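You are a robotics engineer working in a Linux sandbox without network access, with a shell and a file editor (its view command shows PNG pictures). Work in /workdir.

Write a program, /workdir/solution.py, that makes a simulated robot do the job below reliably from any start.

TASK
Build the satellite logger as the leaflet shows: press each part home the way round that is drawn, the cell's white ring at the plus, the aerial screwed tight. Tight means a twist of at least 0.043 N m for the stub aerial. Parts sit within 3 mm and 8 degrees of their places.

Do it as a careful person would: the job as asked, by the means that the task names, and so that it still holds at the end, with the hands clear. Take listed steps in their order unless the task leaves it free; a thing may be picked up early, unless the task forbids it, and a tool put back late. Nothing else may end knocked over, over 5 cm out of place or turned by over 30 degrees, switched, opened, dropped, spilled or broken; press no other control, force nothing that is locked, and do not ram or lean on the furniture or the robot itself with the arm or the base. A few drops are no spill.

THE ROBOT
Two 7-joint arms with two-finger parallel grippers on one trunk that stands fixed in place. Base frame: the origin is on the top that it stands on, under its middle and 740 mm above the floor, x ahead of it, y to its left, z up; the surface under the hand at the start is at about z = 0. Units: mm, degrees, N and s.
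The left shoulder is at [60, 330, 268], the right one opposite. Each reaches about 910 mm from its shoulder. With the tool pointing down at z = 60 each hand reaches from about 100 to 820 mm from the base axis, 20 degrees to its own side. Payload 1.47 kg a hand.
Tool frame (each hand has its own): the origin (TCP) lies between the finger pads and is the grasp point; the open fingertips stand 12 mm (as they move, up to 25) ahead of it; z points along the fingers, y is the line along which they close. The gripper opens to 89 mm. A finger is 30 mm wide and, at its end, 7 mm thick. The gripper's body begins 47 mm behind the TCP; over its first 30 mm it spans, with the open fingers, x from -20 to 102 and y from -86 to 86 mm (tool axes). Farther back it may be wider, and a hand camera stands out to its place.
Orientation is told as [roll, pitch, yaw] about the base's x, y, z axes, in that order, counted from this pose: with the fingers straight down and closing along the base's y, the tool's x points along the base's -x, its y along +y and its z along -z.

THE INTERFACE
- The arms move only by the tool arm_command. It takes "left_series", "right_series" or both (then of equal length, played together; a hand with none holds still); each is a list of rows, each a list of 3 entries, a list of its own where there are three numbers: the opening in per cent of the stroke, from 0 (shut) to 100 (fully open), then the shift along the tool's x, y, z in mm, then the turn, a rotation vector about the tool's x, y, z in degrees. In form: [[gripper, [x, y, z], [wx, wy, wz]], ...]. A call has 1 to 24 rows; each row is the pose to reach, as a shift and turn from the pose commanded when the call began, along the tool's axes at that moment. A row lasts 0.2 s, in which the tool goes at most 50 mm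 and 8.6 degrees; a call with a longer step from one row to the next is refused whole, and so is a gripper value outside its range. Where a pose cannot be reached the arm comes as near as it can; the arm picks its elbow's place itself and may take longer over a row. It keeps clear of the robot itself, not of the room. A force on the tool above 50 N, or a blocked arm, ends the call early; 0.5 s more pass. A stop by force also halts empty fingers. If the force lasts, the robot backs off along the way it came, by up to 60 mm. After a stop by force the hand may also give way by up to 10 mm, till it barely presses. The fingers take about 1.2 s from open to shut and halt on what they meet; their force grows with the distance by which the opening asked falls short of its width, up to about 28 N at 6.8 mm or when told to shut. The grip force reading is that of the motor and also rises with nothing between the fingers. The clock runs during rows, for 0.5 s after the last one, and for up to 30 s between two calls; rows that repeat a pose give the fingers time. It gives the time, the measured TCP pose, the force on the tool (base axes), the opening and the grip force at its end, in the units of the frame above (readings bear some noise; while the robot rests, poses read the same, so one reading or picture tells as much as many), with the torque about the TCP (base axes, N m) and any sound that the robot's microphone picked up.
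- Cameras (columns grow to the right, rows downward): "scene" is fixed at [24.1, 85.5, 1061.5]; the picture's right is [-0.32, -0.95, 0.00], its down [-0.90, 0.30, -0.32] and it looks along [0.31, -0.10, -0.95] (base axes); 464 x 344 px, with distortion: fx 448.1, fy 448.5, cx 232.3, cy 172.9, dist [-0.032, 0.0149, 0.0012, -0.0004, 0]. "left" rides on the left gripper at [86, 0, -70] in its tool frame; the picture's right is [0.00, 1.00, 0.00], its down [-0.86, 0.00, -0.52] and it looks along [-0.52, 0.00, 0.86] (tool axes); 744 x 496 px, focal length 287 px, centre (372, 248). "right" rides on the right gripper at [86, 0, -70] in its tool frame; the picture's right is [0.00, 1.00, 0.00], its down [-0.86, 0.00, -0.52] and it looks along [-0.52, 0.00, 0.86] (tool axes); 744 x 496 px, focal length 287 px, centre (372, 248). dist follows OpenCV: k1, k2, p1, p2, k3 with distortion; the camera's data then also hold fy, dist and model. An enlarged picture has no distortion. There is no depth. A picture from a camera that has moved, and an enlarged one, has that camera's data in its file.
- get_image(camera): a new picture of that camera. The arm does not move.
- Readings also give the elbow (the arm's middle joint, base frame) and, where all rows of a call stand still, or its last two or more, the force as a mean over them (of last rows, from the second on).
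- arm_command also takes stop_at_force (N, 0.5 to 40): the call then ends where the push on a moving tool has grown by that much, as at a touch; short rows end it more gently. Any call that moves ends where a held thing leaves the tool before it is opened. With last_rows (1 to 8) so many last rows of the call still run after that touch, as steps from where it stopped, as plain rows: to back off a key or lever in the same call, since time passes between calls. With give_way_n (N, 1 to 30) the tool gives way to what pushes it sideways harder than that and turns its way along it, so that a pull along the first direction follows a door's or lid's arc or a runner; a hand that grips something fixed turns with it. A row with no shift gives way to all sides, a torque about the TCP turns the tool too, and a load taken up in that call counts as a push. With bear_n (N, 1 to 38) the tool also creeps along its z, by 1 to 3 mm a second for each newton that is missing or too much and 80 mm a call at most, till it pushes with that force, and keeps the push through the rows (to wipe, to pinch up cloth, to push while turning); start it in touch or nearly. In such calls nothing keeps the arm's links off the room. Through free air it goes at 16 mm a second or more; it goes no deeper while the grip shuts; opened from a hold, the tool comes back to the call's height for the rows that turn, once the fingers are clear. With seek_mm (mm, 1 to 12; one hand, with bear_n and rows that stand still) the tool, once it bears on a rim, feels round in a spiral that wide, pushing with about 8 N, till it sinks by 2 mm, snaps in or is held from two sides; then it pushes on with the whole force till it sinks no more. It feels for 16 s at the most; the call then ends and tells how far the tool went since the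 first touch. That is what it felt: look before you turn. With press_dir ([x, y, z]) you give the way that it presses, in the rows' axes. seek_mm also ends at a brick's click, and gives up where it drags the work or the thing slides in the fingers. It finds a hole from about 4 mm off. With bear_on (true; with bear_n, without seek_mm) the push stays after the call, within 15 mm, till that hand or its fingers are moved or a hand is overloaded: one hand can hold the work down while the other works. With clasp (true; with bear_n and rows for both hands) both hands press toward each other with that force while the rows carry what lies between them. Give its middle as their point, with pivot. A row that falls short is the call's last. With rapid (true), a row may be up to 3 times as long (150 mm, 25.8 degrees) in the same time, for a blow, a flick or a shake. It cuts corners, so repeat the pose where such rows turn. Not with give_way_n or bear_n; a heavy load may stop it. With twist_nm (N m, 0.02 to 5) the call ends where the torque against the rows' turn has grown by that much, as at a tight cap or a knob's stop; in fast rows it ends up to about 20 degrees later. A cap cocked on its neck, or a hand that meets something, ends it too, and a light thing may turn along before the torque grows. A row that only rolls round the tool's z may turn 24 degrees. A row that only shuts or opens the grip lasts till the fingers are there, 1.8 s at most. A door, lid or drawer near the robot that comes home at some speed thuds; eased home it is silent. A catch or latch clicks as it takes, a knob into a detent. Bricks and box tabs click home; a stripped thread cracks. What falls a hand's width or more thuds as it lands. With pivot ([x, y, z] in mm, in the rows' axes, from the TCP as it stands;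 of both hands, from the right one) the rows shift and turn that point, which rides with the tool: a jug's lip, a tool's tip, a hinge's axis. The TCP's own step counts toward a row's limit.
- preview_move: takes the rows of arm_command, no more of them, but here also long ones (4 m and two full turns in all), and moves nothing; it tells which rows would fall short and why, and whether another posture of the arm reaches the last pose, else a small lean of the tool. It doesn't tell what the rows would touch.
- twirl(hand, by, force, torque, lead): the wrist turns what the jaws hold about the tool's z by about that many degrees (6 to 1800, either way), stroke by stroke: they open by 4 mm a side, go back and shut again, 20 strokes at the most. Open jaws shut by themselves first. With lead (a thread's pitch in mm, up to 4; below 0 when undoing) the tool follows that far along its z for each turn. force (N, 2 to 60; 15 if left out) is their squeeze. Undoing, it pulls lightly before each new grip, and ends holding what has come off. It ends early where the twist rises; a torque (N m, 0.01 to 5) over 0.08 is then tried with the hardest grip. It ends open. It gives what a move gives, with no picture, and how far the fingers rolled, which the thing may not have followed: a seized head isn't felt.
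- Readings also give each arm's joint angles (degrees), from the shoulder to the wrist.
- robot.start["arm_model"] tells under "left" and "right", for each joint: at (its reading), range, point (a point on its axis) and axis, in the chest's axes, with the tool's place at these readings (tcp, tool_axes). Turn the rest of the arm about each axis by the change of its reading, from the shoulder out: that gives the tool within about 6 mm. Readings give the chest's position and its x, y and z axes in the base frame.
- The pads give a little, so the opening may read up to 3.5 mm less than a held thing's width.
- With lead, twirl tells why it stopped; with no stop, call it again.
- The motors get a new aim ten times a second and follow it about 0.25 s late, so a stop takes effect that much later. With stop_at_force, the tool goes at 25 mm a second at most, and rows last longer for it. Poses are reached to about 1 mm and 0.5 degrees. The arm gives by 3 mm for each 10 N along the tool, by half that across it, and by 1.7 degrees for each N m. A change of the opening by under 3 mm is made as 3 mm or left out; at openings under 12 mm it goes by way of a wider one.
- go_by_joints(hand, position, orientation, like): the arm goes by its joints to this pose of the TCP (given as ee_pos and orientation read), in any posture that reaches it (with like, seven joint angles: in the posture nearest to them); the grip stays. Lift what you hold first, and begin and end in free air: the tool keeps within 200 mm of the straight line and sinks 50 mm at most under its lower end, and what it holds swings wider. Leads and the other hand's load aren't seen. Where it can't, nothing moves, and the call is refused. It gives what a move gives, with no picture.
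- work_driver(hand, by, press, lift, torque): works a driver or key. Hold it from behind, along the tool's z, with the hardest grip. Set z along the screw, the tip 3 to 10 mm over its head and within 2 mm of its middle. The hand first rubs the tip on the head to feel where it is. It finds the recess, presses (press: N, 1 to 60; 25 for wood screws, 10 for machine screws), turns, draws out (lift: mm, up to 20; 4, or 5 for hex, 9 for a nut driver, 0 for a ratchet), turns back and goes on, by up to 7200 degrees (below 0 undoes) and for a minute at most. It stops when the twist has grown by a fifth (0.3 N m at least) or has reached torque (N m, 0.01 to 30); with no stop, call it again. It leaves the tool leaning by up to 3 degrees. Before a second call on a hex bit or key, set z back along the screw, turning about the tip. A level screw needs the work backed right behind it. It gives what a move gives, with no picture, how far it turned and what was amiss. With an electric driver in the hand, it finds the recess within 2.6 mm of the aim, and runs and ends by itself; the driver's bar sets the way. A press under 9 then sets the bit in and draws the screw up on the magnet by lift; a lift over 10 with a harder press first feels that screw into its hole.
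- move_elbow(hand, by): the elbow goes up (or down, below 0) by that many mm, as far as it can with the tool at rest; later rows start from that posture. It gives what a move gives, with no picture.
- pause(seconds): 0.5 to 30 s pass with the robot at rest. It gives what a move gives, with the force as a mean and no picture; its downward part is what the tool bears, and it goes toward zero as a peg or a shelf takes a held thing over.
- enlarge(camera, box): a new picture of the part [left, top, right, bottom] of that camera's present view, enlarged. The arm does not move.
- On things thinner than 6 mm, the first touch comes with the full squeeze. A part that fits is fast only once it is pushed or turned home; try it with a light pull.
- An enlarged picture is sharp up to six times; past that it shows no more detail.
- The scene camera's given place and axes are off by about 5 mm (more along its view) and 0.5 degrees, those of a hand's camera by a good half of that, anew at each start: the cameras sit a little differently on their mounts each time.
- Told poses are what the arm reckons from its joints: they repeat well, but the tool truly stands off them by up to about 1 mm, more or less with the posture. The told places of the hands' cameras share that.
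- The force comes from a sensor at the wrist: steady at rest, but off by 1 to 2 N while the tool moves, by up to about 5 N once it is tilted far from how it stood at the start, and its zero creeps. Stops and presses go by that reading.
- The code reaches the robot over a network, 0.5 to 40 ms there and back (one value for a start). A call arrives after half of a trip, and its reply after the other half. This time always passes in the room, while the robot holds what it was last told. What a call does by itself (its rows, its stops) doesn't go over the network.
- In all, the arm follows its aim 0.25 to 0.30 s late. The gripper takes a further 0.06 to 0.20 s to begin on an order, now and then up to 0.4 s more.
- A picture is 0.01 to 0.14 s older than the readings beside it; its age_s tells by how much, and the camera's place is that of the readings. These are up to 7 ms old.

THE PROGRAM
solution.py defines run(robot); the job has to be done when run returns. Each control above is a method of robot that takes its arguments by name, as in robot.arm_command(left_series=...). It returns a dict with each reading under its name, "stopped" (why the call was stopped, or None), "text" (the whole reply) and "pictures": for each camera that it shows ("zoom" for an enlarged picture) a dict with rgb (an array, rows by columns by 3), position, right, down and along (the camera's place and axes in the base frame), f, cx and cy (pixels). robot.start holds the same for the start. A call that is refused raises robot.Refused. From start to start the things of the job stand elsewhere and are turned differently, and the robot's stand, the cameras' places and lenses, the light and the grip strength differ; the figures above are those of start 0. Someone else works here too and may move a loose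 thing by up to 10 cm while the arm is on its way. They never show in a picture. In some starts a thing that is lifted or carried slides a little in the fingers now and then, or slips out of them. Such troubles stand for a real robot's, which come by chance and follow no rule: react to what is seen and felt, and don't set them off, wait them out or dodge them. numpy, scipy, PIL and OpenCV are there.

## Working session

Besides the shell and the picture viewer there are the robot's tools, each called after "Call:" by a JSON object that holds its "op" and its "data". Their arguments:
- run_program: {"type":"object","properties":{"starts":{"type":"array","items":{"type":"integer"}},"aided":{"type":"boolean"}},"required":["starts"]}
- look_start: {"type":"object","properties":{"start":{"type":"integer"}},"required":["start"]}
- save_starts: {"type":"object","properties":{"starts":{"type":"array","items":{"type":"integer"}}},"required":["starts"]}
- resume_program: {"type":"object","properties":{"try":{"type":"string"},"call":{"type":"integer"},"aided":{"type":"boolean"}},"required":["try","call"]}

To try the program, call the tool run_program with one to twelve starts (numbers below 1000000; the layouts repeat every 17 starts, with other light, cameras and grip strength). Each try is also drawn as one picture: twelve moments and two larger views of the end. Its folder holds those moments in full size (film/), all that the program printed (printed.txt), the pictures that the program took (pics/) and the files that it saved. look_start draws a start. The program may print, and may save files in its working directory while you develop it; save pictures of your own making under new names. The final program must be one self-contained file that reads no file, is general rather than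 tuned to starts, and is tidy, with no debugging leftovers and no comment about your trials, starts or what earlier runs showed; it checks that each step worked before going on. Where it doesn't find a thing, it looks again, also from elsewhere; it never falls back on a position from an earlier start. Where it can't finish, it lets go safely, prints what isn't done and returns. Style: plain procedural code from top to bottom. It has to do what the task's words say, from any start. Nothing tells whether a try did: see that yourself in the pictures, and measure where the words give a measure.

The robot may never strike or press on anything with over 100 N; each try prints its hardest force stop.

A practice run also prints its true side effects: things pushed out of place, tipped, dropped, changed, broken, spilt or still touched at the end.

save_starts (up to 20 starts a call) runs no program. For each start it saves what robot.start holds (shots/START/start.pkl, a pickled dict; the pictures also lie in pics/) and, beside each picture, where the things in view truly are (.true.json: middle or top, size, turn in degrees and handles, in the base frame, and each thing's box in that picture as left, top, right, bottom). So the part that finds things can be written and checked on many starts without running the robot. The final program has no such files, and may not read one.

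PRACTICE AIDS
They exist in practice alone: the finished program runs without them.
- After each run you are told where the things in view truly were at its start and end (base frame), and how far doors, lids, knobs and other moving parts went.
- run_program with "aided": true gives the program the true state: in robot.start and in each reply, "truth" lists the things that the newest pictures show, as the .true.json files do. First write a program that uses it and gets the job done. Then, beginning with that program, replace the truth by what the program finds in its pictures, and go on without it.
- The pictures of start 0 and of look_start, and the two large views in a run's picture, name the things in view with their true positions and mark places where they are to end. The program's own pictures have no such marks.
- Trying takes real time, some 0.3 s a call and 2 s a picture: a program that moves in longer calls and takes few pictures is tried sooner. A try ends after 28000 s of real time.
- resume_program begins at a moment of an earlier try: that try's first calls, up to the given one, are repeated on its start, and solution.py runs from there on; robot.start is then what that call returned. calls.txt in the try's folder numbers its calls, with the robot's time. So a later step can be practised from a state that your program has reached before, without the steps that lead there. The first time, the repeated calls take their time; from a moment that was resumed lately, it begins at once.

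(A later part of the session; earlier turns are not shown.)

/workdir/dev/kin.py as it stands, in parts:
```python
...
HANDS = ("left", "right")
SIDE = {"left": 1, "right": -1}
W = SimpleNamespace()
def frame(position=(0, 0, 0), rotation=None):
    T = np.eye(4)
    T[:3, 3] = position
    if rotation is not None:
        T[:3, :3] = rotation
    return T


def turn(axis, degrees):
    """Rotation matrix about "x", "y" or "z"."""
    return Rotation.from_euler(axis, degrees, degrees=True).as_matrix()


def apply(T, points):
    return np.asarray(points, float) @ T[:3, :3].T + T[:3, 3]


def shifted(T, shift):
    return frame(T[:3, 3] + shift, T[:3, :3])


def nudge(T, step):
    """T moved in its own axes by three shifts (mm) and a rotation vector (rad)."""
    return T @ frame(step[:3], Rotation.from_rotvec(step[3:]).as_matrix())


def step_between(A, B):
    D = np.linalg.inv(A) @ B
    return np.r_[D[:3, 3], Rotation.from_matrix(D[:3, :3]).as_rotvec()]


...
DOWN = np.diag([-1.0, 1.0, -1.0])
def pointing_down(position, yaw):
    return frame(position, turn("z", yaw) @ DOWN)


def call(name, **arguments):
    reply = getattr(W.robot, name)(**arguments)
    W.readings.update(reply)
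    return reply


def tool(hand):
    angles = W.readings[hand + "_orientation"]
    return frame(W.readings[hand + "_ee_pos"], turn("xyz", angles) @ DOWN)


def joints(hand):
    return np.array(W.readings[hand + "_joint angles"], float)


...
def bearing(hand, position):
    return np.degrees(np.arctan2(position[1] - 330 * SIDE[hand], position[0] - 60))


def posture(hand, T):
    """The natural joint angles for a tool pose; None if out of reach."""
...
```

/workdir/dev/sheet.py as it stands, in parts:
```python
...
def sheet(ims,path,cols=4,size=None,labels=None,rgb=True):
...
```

View /workdir/tmp/a.png

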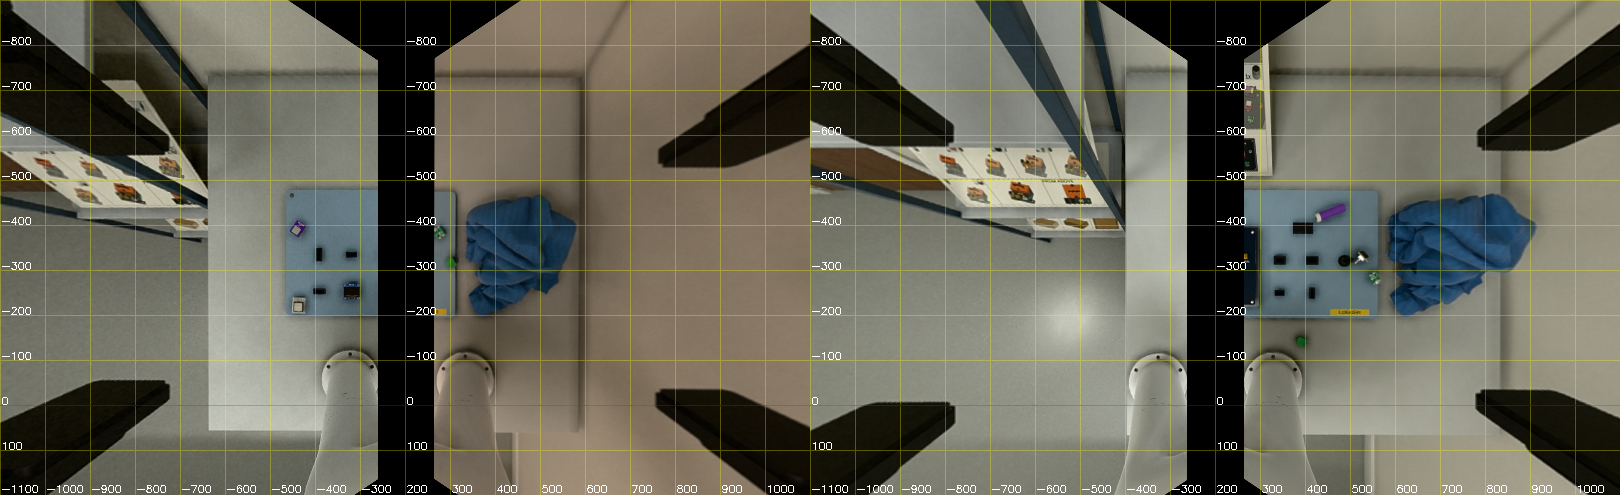

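```bash
cd /workdir
cat > dev/mot0.py <<'EOF'


def row(start, T, grip):
    step = step_between(start, T)
    return [float(grip), step[:3].tolist(), np.degrees(step[3:]).tolist()]


def follow(hand, poses, stride=45.0, **options):
    path, last = [], tool(hand)
    for T in poses:
        step = step_between(last, T)
        count = int(max(np.linalg.norm(step[:3]) / stride, np.degrees(np.linalg.norm(step[3:])) / 7.5)) + 1
        path += [nudge(last, step * (k + 1) / count) for k in range(count)]
        last = T
    for first in range(0, len(path), 20):
        rows = [row(tool(hand), T, W.grip[hand]) for T in path[first:first + 20]]
        reply = call("arm_command", **{hand + "_series": rows}, **options)
        if reply["stopped"]:
            return reply["stopped"]
    return None


def lean_and_yaw(T):
    lean = Rotation.align_vectors([T[:3, 2]], [[0, 0, -1]])[0]
    x = lean.inv().apply(T[:3, 0])
    return lean.as_rotvec(), np.degrees(np.arctan2(-x[1], -x[0]))


def across(hand, A, wrist_a, B, wrist_b):
    """Poses on the straight line from A to B, turning the way round that the wrist joint allows."""
    (lean_a, yaw_a), (lean_b, yaw_b) = lean_and_yaw(A), lean_and_yaw(B)
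    yaw_a -= bearing(hand, A[:3, 3])
    yaw_b -= bearing(hand, B[:3, 3])
    yaw_b += 360 * round((yaw_a + SIDE[hand] * (wrist_b - wrist_a) - yaw_b) / 360)
    count = int(max(np.linalg.norm(B[:3, 3] - A[:3, 3]) / 40, np.hypot(yaw_b - yaw_a, np.degrees(np.linalg.norm(lean_b - lean_a))) / 6)) + 1
    poses = []
    for t in np.linspace(0, 1, count + 1)[1:]:
        position = A[:3, 3] + t * (B[:3, 3] - A[:3, 3])
        lean = Rotation.from_rotvec(lean_a + t * (lean_b - lean_a)).as_matrix()
        poses.append(frame(position, lean @ turn("z", yaw_a + t * (yaw_b - yaw_a) + bearing(hand, position)) @ DOWN))
    return poses


def go(hand, T):
    return follow(hand, across(hand, tool(hand), joints(hand)[6], T, posture(hand, T)[6]))


CAMERA = frame([86, 0, -70], np.array([[0, -0.8562, -0.5166], [1, 0, 0], [0, -0.5166, 0.8562]]))


def shoot(hand, point=None, half=45):
    if point is None:
        p = call("get_image", camera=hand)["pictures"][hand]
    else:
        x, y, z = apply(np.linalg.inv(tool(hand) @ CAMERA), point)
        h = np.clip(half * 287.3 / z, 42, 248)
        left = np.clip(372 + 287.3 * x / z - 1.5 * h, 0, 744 - 3 * h)
        top = np.clip(248 + 287.3 * y / z - h, 0, 496 - 2 * h)
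        p = call("enlarge", camera=hand, box=[int(left), int(top), int(left + 3 * h), int(top + 2 * h)])["pictures"]["zoom"]
    p = dict(p); p['hand'] = hand; p['tool'] = tool(hand); p['width'] = W.readings[hand + '_width']
    return p
EOF
cat > dev/t4.py <<'EOF'
import pickle
def home(h,y):
    T=pointing_down([290,y,300],90*SIDE[h])
    call('go_by_joints',hand=h,position=T[:3,3].tolist(),orientation=[0,0,90*SIDE[h]],like=posture(h,T).tolist())
def run(robot):
    W.robot=robot; W.readings=dict(robot.start); W.grip={'left':100,'right':100}
    things=[t for t in robot.start['truth'] if 'size' in t]
    ae=[t for t in things if t['name']=='stub aerial'][0]['centre']; mx,my=ae[0]+15,ae[1]+315
    park={'left':np.clip(my+450,330,500),'right':np.clip(my-450,-500,-330)}
    for h in HANDS: home(h,park[h])
    out={'survey':[],'cal':[],'close':[]}
    for h in HANDS:
        s=SIDE[h]
        for x,dy in ((400,300),(400,100),(240,100),(260,300)):
            go(h,pointing_down([x,my+s*dy,240],180)); out['survey'].append(shoot(h))
        things=[t for t in W.readings['truth'] if 'size' in t]+things
        c=np.array([t for t in things if t['name']=='carrier board'][0]['centre'])
        for yaw in (180,90*s,0):
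            T=pointing_down([c[0],c[1],170],yaw); T[:3,3]-=T[:3,0]*30
            go(h,T); out['cal'].append(shoot(h,c,100))
        seen=[]
        for t in things:
            c=np.array(t['centre'])
            if t['name'] in ('leaflet','logger work board','carrier board') or (c[1]>my)!=(h=='left') or any(np.linalg.norm(c-o)<5 for o in seen): continue
            seen.append(c); best=None
            for hgt in (200,250,300):
                for yaw in (180,135,-135,90,-90,45,-45,0):
                    Ts=[]
                    for off in ([86,0,70],[-14,0,70]):
                        T=pointing_down(c+[0,0,hgt],yaw); T[:3,3]+=T[:3,:3]@(np.array(off)*[-1,1,1]); q=posture(h,T)
                        cam=apply(T,[100,0,0])
                        if q is not None and q[3]<172 and abs(q[6])<155 and q[1]>-75 and T[0,3]<mx+190 and cam[0]<mx+220 and min(cam[1],T[1,3]-60)>my-(440 if hgt<250 else 560) and min(np.hypot(*(p[:2]-b)) for p in (cam,T[:3,3]) for b in ([60,330],[60,-330],[0,0]))>150: Ts.append(T)
                    if len(Ts)==2: best=Ts; break
                if best: break
            if not best: print('no view',t['name'],c); continue
            v=[]
            for T in best:
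                st=go(h,T)
                if st or np.linalg.norm(tool(h)[:3,3]-T[:3,3])>3: print(t['name'],st,tool(h)[:3,3],T[:3,3])
                v.append(shoot(h,c))
            out['close'].append((t,v))
        go(h,pointing_down([290,park[h],300],90*s)); print(joints(h))
    out['things']=things
    pickle.dump(out,open('data.pkl','wb'))
EOF
cat dev/kin.py dev/mot0.py dev/t4.py > solution.py
```

```text
(no output)
```

Call:
{"op": "run_program", "data": {"starts": [0,1,2,4,7,10,14,16], "aided": true}}

```text
start 0: the program ran to its end; ended at 127 s after 85 calls; force stops 0; side effects: none; picture: runs/010_start0/film.png
truly, at the start (base frame, mm): carrier board middle [308.0, -68.0, 29.0], turned -90.0 degrees; logger controller middle [189.0, 85.0, 6.0], turned 179.0 degrees; logger display middle [253.0, 177.0, 18.0], turned -90.0 degrees; satellite receiver middle [202.0, 298.0, 16.0], turned -24.0 degrees; motion sensor middle [333.0, 107.0, 18.0], turned -90.0 degrees; memory module middle [149.0, -5.0, 6.0], turned -66.0 degrees; radio module middle [272.0, 291.0, 15.0], turned 1.0 degrees; charging module middle [363.0, -449.0, 14.0], turned 110.0 degrees; menu encoder middle [206.0, -354.0, 16.0], turned 129.0 degrees; screw terminal middle [447.0, -216.0, 15.0], turned -85.0 degrees; screw terminal middle [233.0, -256.0, 15.0], turned 12.0 degrees; menu knob middle [278.0, -327.0, 16.0], turned 32.0 degrees; stub aerial middle [323.0, -383.0, 36.0], turned -90.0 degrees; logger cell middle [367.0, -337.0, 17.0], turned -177.0 degrees; logger work board middle [338.0, -68.0, 9.0], turned -90.0 degrees; leaflet middle [608.0, -62.0, 133.0], turned -89.0 degrees
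truly, at the end (base frame, mm): carrier board middle [308.0, -68.0, 29.0], turned -90.0 degrees; logger controller middle [189.0, 85.0, 6.0], turned 179.0 degrees; logger display middle [253.0, 177.0, 18.0], turned -90.0 degrees; satellite receiver middle [202.0, 298.0, 16.0], turned -24.0 degrees; motion sensor middle [333.0, 107.0, 18.0], turned -90.0 degrees; memory module middle [149.0, -5.0, 6.0], turned -66.0 degrees; radio module middle [272.0, 291.0, 15.0], turned 1.0 degrees; charging module middle [363.0, -449.0, 14.0], turned 110.0 degrees; menu encoder middle [206.0, -354.0, 16.0], turned 129.0 degrees; screw terminal middle [447.0, -216.0, 15.0], turned -85.0 degrees; screw terminal middle [233.0, -256.0, 15.0], turned 12.0 degrees; menu knob middle [278.0, -327.0, 16.0], turned 32.0 degrees; stub aerial middle [323.0, -383.0, 36.0], turned -90.0 degrees; logger cell middle [367.0, -337.0, 17.0], turned -177.0 degrees; blue work t-shirt middle [351.0, -577.0, 44.0], its own corners (two of the hem, then the upper outer ends) [[343.0, -483.0, 3.0], [370.0, -588.0, 2.0], [222.0, -496.0, 12.0], [410.0, -508.0, 1.0]], the middle of its top edge [319.0, -687.0, 5.0], 12% lying open
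no view satellite receiver [202. 298.  16.]
[-106.7   82.6  143.2  138.6  -41.1  115.5  -42.9]
[ 18.1 -51.7 -36.  136.6 -27.5  89.2 -95.5]

start 1: the program ran to its end; ended at 135 s after 93 calls; force stops 0; side effects: none; picture: runs/010_start1/film.png
truly, at the start (base frame, mm): carrier board middle [308.0, 32.0, 29.0], turned -90.0 degrees; logger controller middle [326.0, 398.0, 14.0], turned -155.0 degrees; logger display middle [253.0, 277.0, 18.0], turned -90.0 degrees; satellite receiver middle [170.0, 130.0, 8.0], turned 47.0 degrees; motion sensor middle [333.0, 207.0, 18.0], turned -90.0 degrees; memory module middle [208.0, 199.0, 14.0], turned 90.0 degrees; radio module middle [382.0, 295.0, 15.0], turned 144.0 degrees; charging module middle [177.0, -79.0, 6.0], turned -143.0 degrees; menu encoder middle [314.0, -249.0, 16.0], turned -91.0 degrees; screw terminal middle [476.0, -66.0, 15.0], turned -60.0 degrees; screw terminal middle [206.0, -294.0, 15.0], turned 121.0 degrees; menu knob middle [388.0, -286.0, 16.0], turned 94.0 degrees; stub aerial middle [323.0, -283.0, 36.0], turned -90.0 degrees; logger cell middle [441.0, -208.0, 17.0], turned -98.0 degrees; logger work board middle [338.0, 32.0, 9.0], turned -90.0 degrees; leaflet middle [620.0, 123.0, 133.0], turned -90.0 degrees
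truly, at the end (base frame, mm): carrier board middle [308.0, 32.0, 29.0], turned -90.0 degrees; logger controller middle [326.0, 398.0, 14.0], turned -155.0 degrees; logger display middle [253.0, 277.0, 18.0], turned -90.0 degrees; satellite receiver middle [170.0, 130.0, 8.0], turned 47.0 degrees; motion sensor middle [333.0, 207.0, 18.0], turned -90.0 degrees; memory module middle [208.0, 199.0, 14.0], turned 90.0 degrees; radio module middle [382.0, 295.0, 15.0], turned 144.0 degrees; charging module middle [177.0, -79.0, 6.0], turned -143.0 degrees; menu encoder middle [314.0, -249.0, 16.0], turned -91.0 degrees; screw terminal middle [476.0, -66.0, 15.0], turned -60.0 degrees; screw terminal middle [206.0, -294.0, 15.0], turned 121.0 degrees; menu knob middle [388.0, -286.0, 16.0], turned 94.0 degrees; stub aerial middle [323.0, -283.0, 36.0], turned -90.0 degrees; logger cell middle [441.0, -208.0, 17.0], turned -98.0 degrees; blue work t-shirt middle [351.0, -477.0, 44.0], its own corners (two of the hem, then the upper outer ends) [[343.0, -383.0, 3.0], [370.0, -488.0, 2.0], [222.0, -396.0, 12.0], [410.0, -408.0, 1.0]], the middle of its top edge [319.0, -587.0, 5.0], 12% lying open
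[  -6.3  -43.4  -19.3  139.1  -13.    83.1 -109.1]
[ -40.8  -48.5   13.4  142.7    9.8   85.2 -122.8]

start 2: the program ran to its end; ended at 109 s after 78 calls; force stops 0; side effects: none; picture: runs/010_start2/film.png
truly, at the start (base frame, mm): carrier board middle [347.0, 23.0, 29.0], turned 7.0 degrees; logger controller middle [86.0, 170.0, 6.0], turned -120.0 degrees; logger display middle [253.0, 277.0, 18.0], turned -90.0 degrees; satellite receiver middle [179.0, 352.0, 8.0], turned 63.0 degrees; motion sensor middle [333.0, 207.0, 18.0], turned -90.0 degrees; memory module middle [381.0, 303.0, 14.0], turned 110.0 degrees; radio module middle [356.0, 367.0, 14.0], turned -145.0 degrees; charging module middle [167.0, -316.0, 6.0], turned 34.0 degrees; menu encoder middle [174.0, -31.0, 8.0], turned -179.0 degrees; screw terminal middle [380.0, 162.0, 15.0], turned -121.0 degrees; screw terminal middle [377.0, -264.0, 15.0], turned -13.0 degrees; menu knob middle [115.0, -252.0, 8.0], turned -158.0 degrees; stub aerial middle [323.0, -283.0, 36.0], turned -90.0 degrees; logger cell middle [394.0, -193.0, 21.0], turned -90.0 degrees; leaflet middle [621.0, 18.0, 133.0], turned -89.0 degrees; logger work board middle [338.0, 32.0, 9.0], turned -90.0 degrees
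truly, at the end (base frame, mm): carrier board middle [347.0, 23.0, 29.0], turned 7.0 degrees; logger controller middle [86.0, 170.0, 6.0], turned -120.0 degrees; logger display middle [253.0, 277.0, 18.0], turned -90.0 degrees; satellite receiver middle [179.0, 352.0, 8.0], turned 63.0 degrees; motion sensor middle [333.0, 207.0, 18.0], turned -90.0 degrees; memory module middle [381.0, 303.0, 14.0], turned 110.0 degrees; radio module middle [356.0, 367.0, 14.0], turned -145.0 degrees; charging module middle [167.0, -316.0, 6.0], turned 34.0 degrees; menu encoder middle [174.0, -31.0, 8.0], turned -179.0 degrees; screw terminal middle [380.0, 162.0, 15.0], turned -121.0 degrees; screw terminal middle [377.0, -264.0, 15.0], turned -13.0 degrees; menu knob middle [115.0, -252.0, 8.0], turned -158.0 degrees; stub aerial middle [323.0, -283.0, 36.0], turned -90.0 degrees; logger cell middle [394.0, -193.0, 21.0], turned -90.0 degrees; blue work t-shirt middle [351.0, -477.0, 44.0], its own corners (two of the hem, then the upper outer ends) [[343.0, -383.0, 3.0], [370.0, -488.0, 2.0], [222.0, -396.0, 12.0], [410.0, -408.0, 1.0]], the middle of its top edge [319.0, -587.0, 5.0], 12% lying open
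no view satellite receiver [179. 352.   8.]
[ 47.5 -72.7 -42.  135.1 -42.1 106.7 -72.2]
no view charging module [ 167. -316.    6.]
no view menu knob [ 115. -252.    8.]
[ -35.8  -48.    10.1  143.1    7.4   84.5 -119.7]

start 4: the program ran to its end; ended at 116 s after 81 calls; force stops 0; side effects: none; picture: runs/010_start4/film.png
truly, at the start (base frame, mm): carrier board middle [358.0, -22.0, 29.0], turned 176.0 degrees; logger controller middle [60.0, 192.0, 6.0], turned 9.0 degrees; logger display middle [253.0, 177.0, 18.0], turned -90.0 degrees; satellite receiver middle [211.0, 120.0, 16.0], turned -166.0 degrees; motion sensor middle [333.0, 107.0, 18.0], turned -90.0 degrees; memory module middle [385.0, 263.0, 14.0], turned -47.0 degrees; radio module middle [280.0, 299.0, 15.0], turned 48.0 degrees; charging module middle [146.0, -132.0, 6.0], turned -149.0 degrees; menu encoder middle [148.0, -182.0, 13.0], turned -178.0 degrees; screw terminal middle [454.0, -235.0, 15.0], turned 121.0 degrees; screw terminal middle [259.0, -375.0, 15.0], turned 66.0 degrees; menu knob middle [225.0, -448.0, 16.0], turned 32.0 degrees; stub aerial middle [323.0, -383.0, 36.0], turned -90.0 degrees; logger cell middle [394.0, -293.0, 21.0], turned -90.0 degrees; leaflet middle [619.0, -78.0, 133.0], turned -89.0 degrees; logger work board middle [338.0, -68.0, 9.0], turned -90.0 degrees
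truly, at the end (base frame, mm): carrier board middle [358.0, -22.0, 29.0], turned 176.0 degrees; logger controller middle [60.0, 192.0, 6.0], turned 9.0 degrees; logger display middle [253.0, 177.0, 18.0], turned -90.0 degrees; satellite receiver middle [211.0, 120.0, 16.0], turned -166.0 degrees; motion sensor middle [333.0, 107.0, 18.0], turned -90.0 degrees; memory module middle [385.0, 263.0, 14.0], turned -47.0 degrees; radio module middle [280.0, 299.0, 15.0], turned 48.0 degrees; charging module middle [146.0, -132.0, 6.0], turned -149.0 degrees; menu encoder middle [148.0, -182.0, 13.0], turned -178.0 degrees; screw terminal middle [454.0, -235.0, 15.0], turned 121.0 degrees; screw terminal middle [259.0, -375.0, 15.0], turned 66.0 degrees; menu knob middle [225.0, -448.0, 16.0], turned 32.0 degrees; stub aerial middle [323.0, -383.0, 36.0], turned -90.0 degrees; logger cell middle [394.0, -293.0, 21.0], turned -90.0 degrees; blue work t-shirt middle [351.0, -577.0, 44.0], its own corners (two of the hem, then the upper outer ends) [[343.0, -483.0, 3.0], [370.0, -588.0, 2.0], [222.0, -496.0, 12.0], [410.0, -508.0, 1.0]], the middle of its top edge [319.0, -687.0, 5.0], 12% lying open
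no view logger controller [ 60. 192.   6.]
[ -29.   -50.2   10.5  144.     8.1   85.9 -112.9]
no view charging module [ 146. -132.    6.]
[ -53.1  -39.7   12.1  138.5    7.9   80.6 -135.1]

start 7: the program ran to its end; ended at 113 s after 79 calls; force stops 0; side effects: none; picture: runs/010_start7/film.png
truly, at the start (base frame, mm): carrier board middle [308.0, -168.0, 29.0], turned -90.0 degrees; logger controller middle [87.0, 147.0, 6.0], turned -121.0 degrees; logger display middle [253.0, 77.0, 18.0], turned -90.0 degrees; satellite receiver middle [229.0, 169.0, 16.0], turned 60.0 degrees; motion sensor middle [333.0, 7.0, 18.0], turned -90.0 degrees; memory module middle [379.0, 90.0, 14.0], turned -136.0 degrees; radio module middle [352.0, 199.0, 15.0], turned 99.0 degrees; charging module middle [286.0, -546.0, 14.0], turned -56.0 degrees; menu encoder middle [328.0, -516.0, 16.0], turned 136.0 degrees; screw terminal middle [444.0, -248.0, 15.0], turned 171.0 degrees; screw terminal middle [147.0, -392.0, 7.0], turned 155.0 degrees; menu knob middle [190.0, -234.0, 8.0], turned 24.0 degrees; stub aerial middle [323.0, -483.0, 36.0], turned -90.0 degrees; logger cell middle [425.0, -450.0, 17.0], turned 112.0 degrees; leaflet middle [602.0, -115.0, 133.0], turned -89.0 degrees; blue work t-shirt middle [351.0, -677.0, 44.0], its own corners (two of the hem, then the upper outer ends) [[342.0, -583.0, 3.0], [370.0, -688.0, 2.0], [221.0, -596.0, 12.0], [410.0, -608.0, 1.0]], the middle of its top edge [318.0, -787.0, 5.0], 12% lying open
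truly, at the end (base frame, mm): carrier board middle [308.0, -168.0, 29.0], turned -90.0 degrees; logger controller middle [87.0, 147.0, 6.0], turned -121.0 degrees; logger display middle [253.0, 77.0, 18.0], turned -90.0 degrees; satellite receiver middle [229.0, 169.0, 16.0], turned 60.0 degrees; motion sensor middle [333.0, 7.0, 18.0], turned -90.0 degrees; memory module middle [379.0, 90.0, 14.0], turned -136.0 degrees; radio module middle [352.0, 199.0, 15.0], turned 99.0 degrees; charging module middle [286.0, -546.0, 14.0], turned -56.0 degrees; menu encoder middle [328.0, -516.0, 16.0], turned 136.0 degrees; screw terminal middle [444.0, -248.0, 15.0], turned 171.0 degrees; screw terminal middle [147.0, -392.0, 7.0], turned 155.0 degrees; menu knob middle [190.0, -234.0, 8.0], turned 24.0 degrees; stub aerial middle [323.0, -483.0, 36.0], turned -90.0 degrees; logger cell middle [425.0, -450.0, 17.0], turned 112.0 degrees; blue work t-shirt middle [351.0, -677.0, 44.0], its own corners (two of the hem, then the upper outer ends) [[342.0, -583.0, 3.0], [370.0, -688.0, 2.0], [221.0, -596.0, 12.0], [410.0, -608.0, 1.0]], the middle of its top edge [318.0, -787.0, 5.0], 12% lying open; logger work board middle [338.0, -168.0, 9.0], turned -90.0 degrees
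no view logger controller [ 87. 147.   6.]
[-96.4  81.8 143.9 139.4 -39.7 114.3 -31.3]
no view screw terminal [ 147. -392.    7.]
[ 44.4 -70.8 -43.2 134.1 -42.2 105.4 -76.2]

start 10: the program ran to its end; ended at 131 s after 86 calls; force stops 0; side effects: none; picture: runs/010_start10/film.png
truly, at the start (base frame, mm): carrier board middle [308.0, -18.0, 29.0], turned -90.0 degrees; logger controller middle [186.0, 229.0, 6.0], turned 20.0 degrees; logger display middle [253.0, 227.0, 18.0], turned -90.0 degrees; satellite receiver middle [170.0, 4.0, 8.0], turned -24.0 degrees; motion sensor middle [333.0, 157.0, 18.0], turned -90.0 degrees; memory module middle [86.0, 57.0, 6.0], turned -163.0 degrees; radio module middle [302.0, 220.0, 15.0], turned -151.0 degrees; charging module middle [368.0, -243.0, 17.0], turned 171.0 degrees; menu encoder middle [268.0, -437.0, 16.0], turned 2.0 degrees; screw terminal middle [478.0, -140.0, 15.0], turned -49.0 degrees; screw terminal middle [380.0, -302.0, 15.0], turned -114.0 degrees; menu knob middle [93.0, -146.0, 8.0], turned 174.0 degrees; stub aerial middle [323.0, -333.0, 36.0], turned -90.0 degrees; logger cell middle [417.0, -311.0, 17.0], turned -103.0 degrees; logger work board middle [338.0, -18.0, 9.0], turned -90.0 degrees; leaflet middle [620.0, -32.0, 133.0], turned -88.0 degrees
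truly, at the end (base frame, mm): carrier board middle [308.0, -18.0, 29.0], turned -90.0 degrees; logger controller middle [186.0, 229.0, 6.0], turned 20.0 degrees; logger display middle [253.0, 227.0, 18.0], turned -90.0 degrees; satellite receiver middle [170.0, 4.0, 8.0], turned -24.0 degrees; motion sensor middle [333.0, 157.0, 18.0], turned -90.0 degrees; memory module middle [86.0, 57.0, 6.0], turned -163.0 degrees; radio module middle [302.0, 220.0, 15.0], turned -151.0 degrees; charging module middle [368.0, -243.0, 17.0], turned 171.0 degrees; menu encoder middle [268.0, -437.0, 16.0], turned 2.0 degrees; screw terminal middle [478.0, -140.0, 15.0], turned -49.0 degrees; screw terminal middle [380.0, -302.0, 15.0], turned -114.0 degrees; menu knob middle [93.0, -146.0, 8.0], turned 174.0 degrees; stub aerial middle [323.0, -333.0, 36.0], turned -90.0 degrees; logger cell middle [417.0, -311.0, 17.0], turned -103.0 degrees; blue work t-shirt middle [351.0, -527.0, 44.0], its own corners (two of the hem, then the upper outer ends) [[343.0, -433.0, 3.0], [370.0, -538.0, 2.0], [222.0, -446.0, 12.0], [410.0, -458.0, 1.0]], the middle of its top edge [319.0, -637.0, 5.0], 12% lying open
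no view memory module [86. 57.  6.]
[ 38.9 -64.4 -35.7 139.8 -32.1  98.2 -73.3]
no view menu knob [  93. -146.    8.]
[ -35.1  -42.6    2.8  140.9    1.9   81.5 -123.5]

start 14: the program ran to its end; ended at 126 s after 83 calls; force stops 0; side effects: none; picture: runs/010_start14/film.png
truly, at the start (base frame, mm): carrier board middle [308.0, -168.0, 29.0], turned -90.0 degrees; logger controller middle [97.0, -112.0, 6.0], turned 111.0 degrees; logger display middle [253.0, 77.0, 18.0], turned -90.0 degrees; satellite receiver middle [168.0, -87.0, 8.0], turned -178.0 degrees; motion sensor middle [333.0, 7.0, 18.0], turned -90.0 degrees; memory module middle [281.0, 192.0, 14.0], turned 163.0 degrees; radio module middle [126.0, 175.0, 7.0], turned -143.0 degrees; screw terminal middle [505.0, -218.0, 9.0], turned -90.0 degrees; screw terminal middle [369.0, -525.0, 15.0], turned -80.0 degrees; stub aerial middle [323.0, -483.0, 36.0], turned -90.0 degrees; logger cell middle [444.0, -425.0, 17.0], turned -136.0 degrees; logger work board middle [338.0, -168.0, 9.0], turned -90.0 degrees; leaflet middle [608.0, -168.0, 133.0], turned -90.0 degrees; blue work t-shirt middle [351.0, -677.0, 44.0], its own corners (two of the hem, then the upper outer ends) [[342.0, -583.0, 3.0], [370.0, -688.0, 2.0], [221.0, -596.0, 12.0], [410.0, -608.0, 1.0]], the middle of its top edge [318.0, -787.0, 5.0], 12% lying open
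truly, at the end (base frame, mm): carrier board middle [308.0, -168.0, 29.0], turned -90.0 degrees; logger controller middle [97.0, -112.0, 6.0], turned 111.0 degrees; logger display middle [253.0, 77.0, 18.0], turned -90.0 degrees; satellite receiver middle [168.0, -87.0, 8.0], turned -178.0 degrees; motion sensor middle [333.0, 7.0, 18.0], turned -90.0 degrees; memory module middle [281.0, 192.0, 14.0], turned 163.0 degrees; radio module middle [126.0, 175.0, 7.0], turned -143.0 degrees; charging module middle [216.0, -450.0, 14.0], turned -79.0 degrees; screw terminal middle [505.0, -218.0, 9.0], turned -90.0 degrees; screw terminal middle [369.0, -525.0, 15.0], turned -80.0 degrees; menu knob middle [224.0, -528.0, 16.0], turned -32.0 degrees; stub aerial middle [323.0, -483.0, 36.0], turned -90.0 degrees; logger cell middle [444.0, -425.0, 17.0], turned -136.0 degrees; blue work t-shirt middle [351.0, -677.0, 44.0], its own corners (two of the hem, then the upper outer ends) [[342.0, -583.0, 3.0], [370.0, -688.0, 2.0], [221.0, -596.0, 12.0], [410.0, -608.0, 1.0]], the middle of its top edge [318.0, -787.0, 5.0], 12% lying open; logger work board middle [338.0, -168.0, 9.0], turned -90.0 degrees
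no view logger controller [  97. -112.    6.]
[-75.8  95.2 147.3 136.7 -44.6 129.8 -14.8]
no view menu encoder [ 203. -333.   15.]
[ -54.6  -39.7   13.3  138.1    8.5   81.  -135.6]

start 16: the program ran to its end; ended at 120 s after 78 calls; force stops 0; side effects: pressed on wallx- with the arm or base; picture: runs/010_start16/film.png
truly, at the start (base frame, mm): carrier board middle [349.0, 72.0, 29.0], turned -2.0 degrees; logger controller middle [190.0, 323.0, 6.0], turned 5.0 degrees; logger display middle [253.0, 277.0, 18.0], turned -90.0 degrees; satellite receiver middle [281.0, 332.0, 16.0], turned -172.0 degrees; motion sensor middle [333.0, 207.0, 18.0], turned -90.0 degrees; radio module middle [333.0, 347.0, 19.0], turned -90.0 degrees; charging module middle [282.0, -335.0, 14.0], turned -15.0 degrees; menu encoder middle [262.0, -94.0, 16.0], turned 160.0 degrees; screw terminal middle [344.0, -39.0, 15.0], turned 78.0 degrees; menu knob middle [202.0, -284.0, 16.0], turned 1.0 degrees; stub aerial middle [323.0, -283.0, 36.0], turned -90.0 degrees; logger cell middle [366.0, -252.0, 17.0], turned 119.0 degrees; leaflet middle [609.0, 61.0, 133.0], turned -89.0 degrees; logger work board middle [338.0, 32.0, 9.0], turned -90.0 degrees
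truly, at the end (base frame, mm): carrier board middle [349.0, 72.0, 29.0], turned -2.0 degrees; logger controller middle [190.0, 323.0, 6.0], turned 5.0 degrees; logger display middle [253.0, 277.0, 18.0], turned -90.0 degrees; satellite receiver middle [281.0, 332.0, 16.0], turned -172.0 degrees; motion sensor middle [333.0, 207.0, 18.0], turned -90.0 degrees; memory module middle [148.0, 207.0, 6.0], turned 30.0 degrees; radio module middle [333.0, 347.0, 19.0], turned -90.0 degrees; charging module middle [282.0, -335.0, 14.0], turned -15.0 degrees; menu encoder middle [262.0, -94.0, 16.0], turned 160.0 degrees; screw terminal middle [344.0, -39.0, 15.0], turned 78.0 degrees; screw terminal middle [174.0, -161.0, 9.0], turned 81.0 degrees; menu knob middle [202.0, -284.0, 16.0], turned 1.0 degrees; stub aerial middle [323.0, -283.0, 36.0], turned -90.0 degrees; logger cell middle [366.0, -252.0, 17.0], turned 119.0 degrees; logger work board middle [338.0, 32.0, 9.0], turned -90.0 degrees; blue work t-shirt middle [351.0, -477.0, 44.0], its own corners (two of the hem, then the upper outer ends) [[342.0, -383.0, 3.0], [370.0, -488.0, 2.0], [221.0, -396.0, 12.0], [410.0, -408.0, 1.0]], the middle of its top edge [318.0, -587.0, 5.0], 12% lying open
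no view logger controller [190. 323.   6.]
no view memory module [148. 207.   6.]
[  -1.5  -44.4  -22.   139.   -15.4   83.8 -105.6]
charging module stopped in row 16 (right hand): the arm was blocked (forearm on something outside); the commanded pose is now the measured one [ 234.2 -247.   192. ] [ 221.18881682 -274.18881682  194.        ]
screw terminal stopped in row 8 (right hand): the arm was blocked (upper arm on something outside); the commanded pose is now the measured one [ 108.9 -141.3  182.2] [  88. -161.  189.]
no view menu knob [ 202. -284.   16.]
stub aerial stopped in row 2 (right hand): the arm was blocked (forearm on something outside); the commanded pose is now the measured one [ 190.4 -150.4  189.2] [ 262.18881682 -222.18881682  166.        ]
stub aerial stopped in row 3 (right hand): the arm was blocked (forearm on something outside); the commanded pose is now the measured one [ 205.3 -162.5  189.2] [ 332.89949494 -292.89949494  166.        ]
logger cell stopped in row 2 (right hand): the arm was blocked (forearm on something outside); the commanded pose is now the measured one [ 206.2 -151.3  188.1] [ 280. -252.  147.]
logger cell stopped in row 4 (right hand): the arm was blocked (forearm on something outside); the commanded pose is now the measured one [ 240.5 -168.1  181.5] [ 380. -252.  147.]
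[-98.1  57.1 144.4 159.8 -31.4  75.   72.5]
```

```bash
cd /workdir
cat > dev/t5.py <<'EOF'
def gj(h,T):
    t=W.readings['t']; q=posture(h,T); q0=joints(h)
    o=Rotation.from_matrix(T[:3,:3]@DOWN).as_euler('xyz',degrees=True)
    r=call('go_by_joints',hand=h,position=T[:3,3].tolist(),orientation=o.tolist(),like=q.tolist())
    print('gj',r['stopped'],'dt %.1f maxdq %.0f'%(r['t']-t,np.abs(q-q0).max()),np.round(joints(h)-q,1),np.round(tool(h)[:3,3]-T[:3,3],1),np.round(q))
def run(robot):
    W.robot=robot; W.readings=dict(robot.start); W.grip={'left':40,'right':40}
    gj('left',pointing_down([290,380,300],90))
    h='right'
    for T in (pointing_down([300,-250,160],150),frame([250,-330,150],turn('y',25)@turn('z',180)@DOWN),pointing_down([300,-100,150],10)):
        gj(h,T)
        for k in range(2):
            follow(h,[shifted(T,[0,0,-50])],stride=10); print('  down',joints(h),np.round(tool(h)[:3,3]-T[:3,3],1),W.readings[h+'_elbow'])
            follow(h,[T],stride=2.6); print('  up',joints(h),np.round(tool(h)[:3,3]-T[:3,3],1))
        r=call('move_elbow',hand=h,by=100); print('  elbow',joints(h),np.round(tool(h)[:3,3]-T[:3,3],1))
        for k in range(3):
            G=shifted(T,[3*k,-2*k,-20]); s=''
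            follow(h,[G])
            for i in range(5):
                e=G[:3,3]-tool(h)[:3,3]; s+=' %.1f'%np.linalg.norm(e)
                follow(h,[frame(tool(h)[:3,3]+e*(1,0.6,0.3)[k],tool(h)[:3,:3])])
            print('  fine',s)
        gj(h,shifted(T,[0,0,-10]))
        gj(h,shifted(T,[1,0,-10]))
EOF
cat dev/kin.py dev/mot0.py dev/t5.py > solution.py
```

```text
(no output)
```

Call:
{"op": "run_program", "data": {"starts": [0], "aided": true}}

```text
start 0: the program ran to its end; ended at 97 s after 79 calls; force stops 0; side effects: none; picture: runs/011_start0/film.png
truly, at the start (base frame, mm): carrier board middle [308.0, -68.0, 29.0], turned -90.0 degrees; logger controller middle [189.0, 85.0, 6.0], turned 179.0 degrees; logger display middle [253.0, 177.0, 18.0], turned -90.0 degrees; satellite receiver middle [202.0, 298.0, 16.0], turned -24.0 degrees; motion sensor middle [333.0, 107.0, 18.0], turned -90.0 degrees; memory module middle [149.0, -5.0, 6.0], turned -66.0 degrees; radio module middle [272.0, 291.0, 15.0], turned 1.0 degrees; charging module middle [363.0, -449.0, 14.0], turned 110.0 degrees; menu encoder middle [206.0, -354.0, 16.0], turned 129.0 degrees; screw terminal middle [447.0, -216.0, 15.0], turned -85.0 degrees; screw terminal middle [233.0, -256.0, 15.0], turned 12.0 degrees; menu knob middle [278.0, -327.0, 16.0], turned 32.0 degrees; stub aerial middle [323.0, -383.0, 36.0], turned -90.0 degrees; logger cell middle [367.0, -337.0, 17.0], turned -177.0 degrees; logger work board middle [338.0, -68.0, 9.0], turned -90.0 degrees; leaflet middle [608.0, -62.0, 133.0], turned -89.0 degrees
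truly, at the end (base frame, mm): carrier board middle [308.0, -68.0, 29.0], turned -90.0 degrees; logger controller middle [189.0, 85.0, 6.0], turned 179.0 degrees; logger display middle [253.0, 177.0, 18.0], turned -90.0 degrees; satellite receiver middle [202.0, 298.0, 16.0], turned -24.0 degrees; motion sensor middle [333.0, 107.0, 18.0], turned -90.0 degrees; memory module middle [149.0, -5.0, 6.0], turned -66.0 degrees; radio module middle [272.0, 291.0, 15.0], turned 1.0 degrees; charging module middle [363.0, -449.0, 14.0], turned 110.0 degrees; menu encoder middle [206.0, -354.0, 16.0], turned 129.0 degrees; screw terminal middle [447.0, -216.0, 15.0], turned -85.0 degrees; screw terminal middle [233.0, -256.0, 15.0], turned 12.0 degrees; menu knob middle [278.0, -327.0, 16.0], turned 32.0 degrees; stub aerial middle [323.0, -383.0, 36.0], turned -90.0 degrees; logger cell middle [367.0, -337.0, 17.0], turned -177.0 degrees; logger work board middle [338.0, -68.0, 9.0], turned -90.0 degrees; leaflet middle [608.0, -62.0, 133.0], turned -89.0 degrees
0e+01  1.000e-01  1.634e+02  1.000e-01  5.800e+01
  4.810e+01] [ 0.5 -0.1  0.3]
  down [ 18.  -34.6   0.6 168.5   0.5  46.2  48.4] [ -0.5   0.  -50. ] [-56.9, -368.1, 539.0]
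  up [ 18.9 -41.2  -0.5 163.4  -0.3  58.   48.5] [ 0.4  0.1 -0.5]
  elbow [ 18.9 -41.2  -0.5 163.3  -0.3  58.   48.5] [ 0.4  0.2 -0.6]
  fine  0.6 0.3 0.1 0.1 1.2
  fine  0.8 0.6 0.4 0.6 0.5
  fine  0.4 0.3 0.4 0.3 0.3
gj None dt 0.8 maxdq 3 [ 0.2  0.2 -0.3 -0.  -0.2 -0.1 -0.1] [ 0.3 -0.2 -0.4] [ 18. -40.  -0. 165.   0.  56.  48.]
gj None dt 0.8 maxdq 0 [ 0.3 -0.  -0.3  0.  -0.2  0.1 -0. ] [-0.7 -0.1 -0.3] [ 18. -40.  -0. 164.   0.  56.  48.]
gj None dt 1.7 maxdq 48 [ 0.1  0.1 -0.2  0.   0.   0.   0.1] [-0.4 -0.1 -0.3] [ -0. -29.  -0. 156.  -0.  78.  -0.]
  down [ 2.000e-01 -2.170e+01 -2.000e-01  1.599e+02  0.000e+00  6.690e+01
  1.000e-01] [  0.7   0.2 -50.1] [0.9, -329.9, 560.0]
  up [ 3.000e-01 -2.880e+01 -1.000e-01  1.558e+02 -1.000e-01  7.800e+01
 -1.000e-01] [-0.2  0.1  0.2]
  down [ 1.00e-01 -2.19e+01 -3.00e-01  1.60e+02 -1.00e-01  6.71e+01  1.00e-01] [ -0.3  -0.5 -49.5] [-0.9, -329.9, 559.0]
  up [ 2.000e-01 -2.930e+01 -1.000e-01  1.561e+02 -1.000e-01  7.780e+01
  3.000e-01] [-0.3 -0.1  0.3]
  elbow [ 2.000e-01 -2.920e+01 -1.000e-01  1.561e+02 -1.000e-01  7.780e+01
  3.000e-01] [-0.3 -0.1  0.1]
  fine  0.7 0.6 0.6 1.0 0.6
  fine  0.3 0.1 1.1 0.4 0.3
  fine  0.7 0.7 0.7 0.7 0.9
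gj None dt 0.9 maxdq 3 [ 0.2  0.1 -0.2 -0.1  0.  -0.   0.2] [-0.1  0.3 -0.1] [ -0. -28.  -0. 157.  -0.  76.  -0.]
gj None dt 0.7 maxdq 0 [ 0.1  0.2 -0.2 -0.1  0.  -0.1  0.2] [ 0.1 -0.2 -0.4] [ -0. -27.  -0. 157.  -0.  76.  -0.]
gj None dt 3.6 maxdq 146 [ 1.1 -0.1 -1.   0.1 -0.6 -0.   0.7] [-0.2 -0.2  0.2] [  44.  -21.   -0.  151.    0.   49. -146.]
  down [  45.   -13.6   -1.2  154.9   -0.6   38.8 -146. ] [  0.1   0.2 -50.2] [48.0, -343.9, 564.9]
  up [  44.9  -20.7   -1.   151.2   -0.6   49.5 -145.4] [-0.2  0.2  0.3]
  down [ 4.510e+01 -1.370e+01 -1.500e+00  1.551e+02 -1.000e-01  3.860e+01
 -1.465e+02] [ -0.3  -0.4 -51.2] [48.0, -344.0, 565.0]
  up [  45.   -20.5   -1.3  150.8   -0.5   49.8 -146. ] [0.4 0.3 1.1]
  elbow [  45.   -20.4   -1.3  150.8   -0.5   49.8 -146. ] [0.4 0.2 0.8]
  fine  0.5 0.9 1.3 0.7 1.0
  fine  1.0 0.4 0.5 0.9 0.5
  fine  0.9 1.0 1.0 1.0 0.8
gj None dt 0.8 maxdq 2 [ 1.2  0.2 -1.3 -0.2 -0.5  0.   0.3] [ 0.3  0.5 -0.2] [  44.  -19.   -0.  152.    0.   47. -146.]
gj None dt 0.8 maxdq 1 [ 1.2  0.2 -1.4 -0.2 -0.5  0.1  0.3] [ 0.7  0.1 -0.2] [  44.  -19.   -0.  152.    0.   47. -146.]
```

```bash
cd /workdir; head -14 runs/011_start0/printed.txt
```

```text
gj None dt 1.8 maxdq 52 [ 0.2 -0.  -0.3  0.  -0.   0.   0.2] [-0.3 -0.1  0.4] [ -12.  -49.    0.  144.    0.   85. -102.]
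gj None dt 4.4 maxdq 187 [ 0.3  0.  -0.3  0.  -0.2 -0.2 -0. ] [ 0.   0.1 -0.2] [ 18. -42.  -0. 163.   0.  58.  48.]
  down [ 1.840e+01 -3.470e+01  0.000e+00  1.686e+02  1.000e-01  4.610e+01
  4.860e+01] [ -0.5  -0.2 -50.1] [-57.2, -368.9, 539.1]
  up [ 1.830e+01 -4.140e+01  1.000e-01  1.634e+02  1.000e-01  5.800e+01
  4.810e+01] [ 0.5 -0.1  0.3]
  down [ 18.  -34.6   0.6 168.5   0.5  46.2  48.4] [ -0.5   0.  -50. ] [-56.9, -368.1, 539.0]
  up [ 18.9 -41.2  -0.5 163.4  -0.3  58.   48.5] [ 0.4  0.1 -0.5]
  elbow [ 18.9 -41.2  -0.5 163.3  -0.3  58.   48.5] [ 0.4  0.2 -0.6]
  fine  0.6 0.3 0.1 0.1 1.2
  fine  0.8 0.6 0.4 0.6 0.5
  fine  0.4 0.3 0.4 0.3 0.3
gj None dt 0.8 maxdq 3 [ 0.2  0.2 -0.3 -0.  -0.2 -0.1 -0.1] [ 0.3 -0.2 -0.4] [ 18. -40.  -0. 165.   0.  56.  48.]
gj None dt 0.8 maxdq 0 [ 0.3 -0.  -0.3  0.  -0.2  0.1 -0. ] [-0.7 -0.1 -0.3] [ 18. -40.  -0. 164.   0.  56.  48.]
```

```bash
cd /workdir
python3 -c "
import sys,glob; sys.path.insert(0,'dev')
from sheet import *; import pickle
I=[];L=[]
for s in (0,1,2,4,7,10,14,16):
    o=pickle.load(open(f'runs/010_start{s}/data.pkl','rb'))
    for k in (1,4): I.append(o['survey'][k]['rgb'][:330]); L.append(s)
sheet(I,'tmp/a.png',4,(496,220),L)
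I=[];L=[]
for s in (0,1,2,4,7,10,14,16):
    o=pickle.load(open(f'runs/010_start{s}/data.pkl','rb'))
    for t,v in o['close']:
        if t['tilt'] not in (0,112) and t['name']!='logger cell' and (t['tilt']!=90 or t['centre'][2]!=15): 
            for p in v: I.append(p['rgb']); L.append('%d %s %d'%(s,t['name'],t['tilt']))
sheet(I,'tmp/b.png',4,(420,280),L)
"
```

```text
(no output)
```

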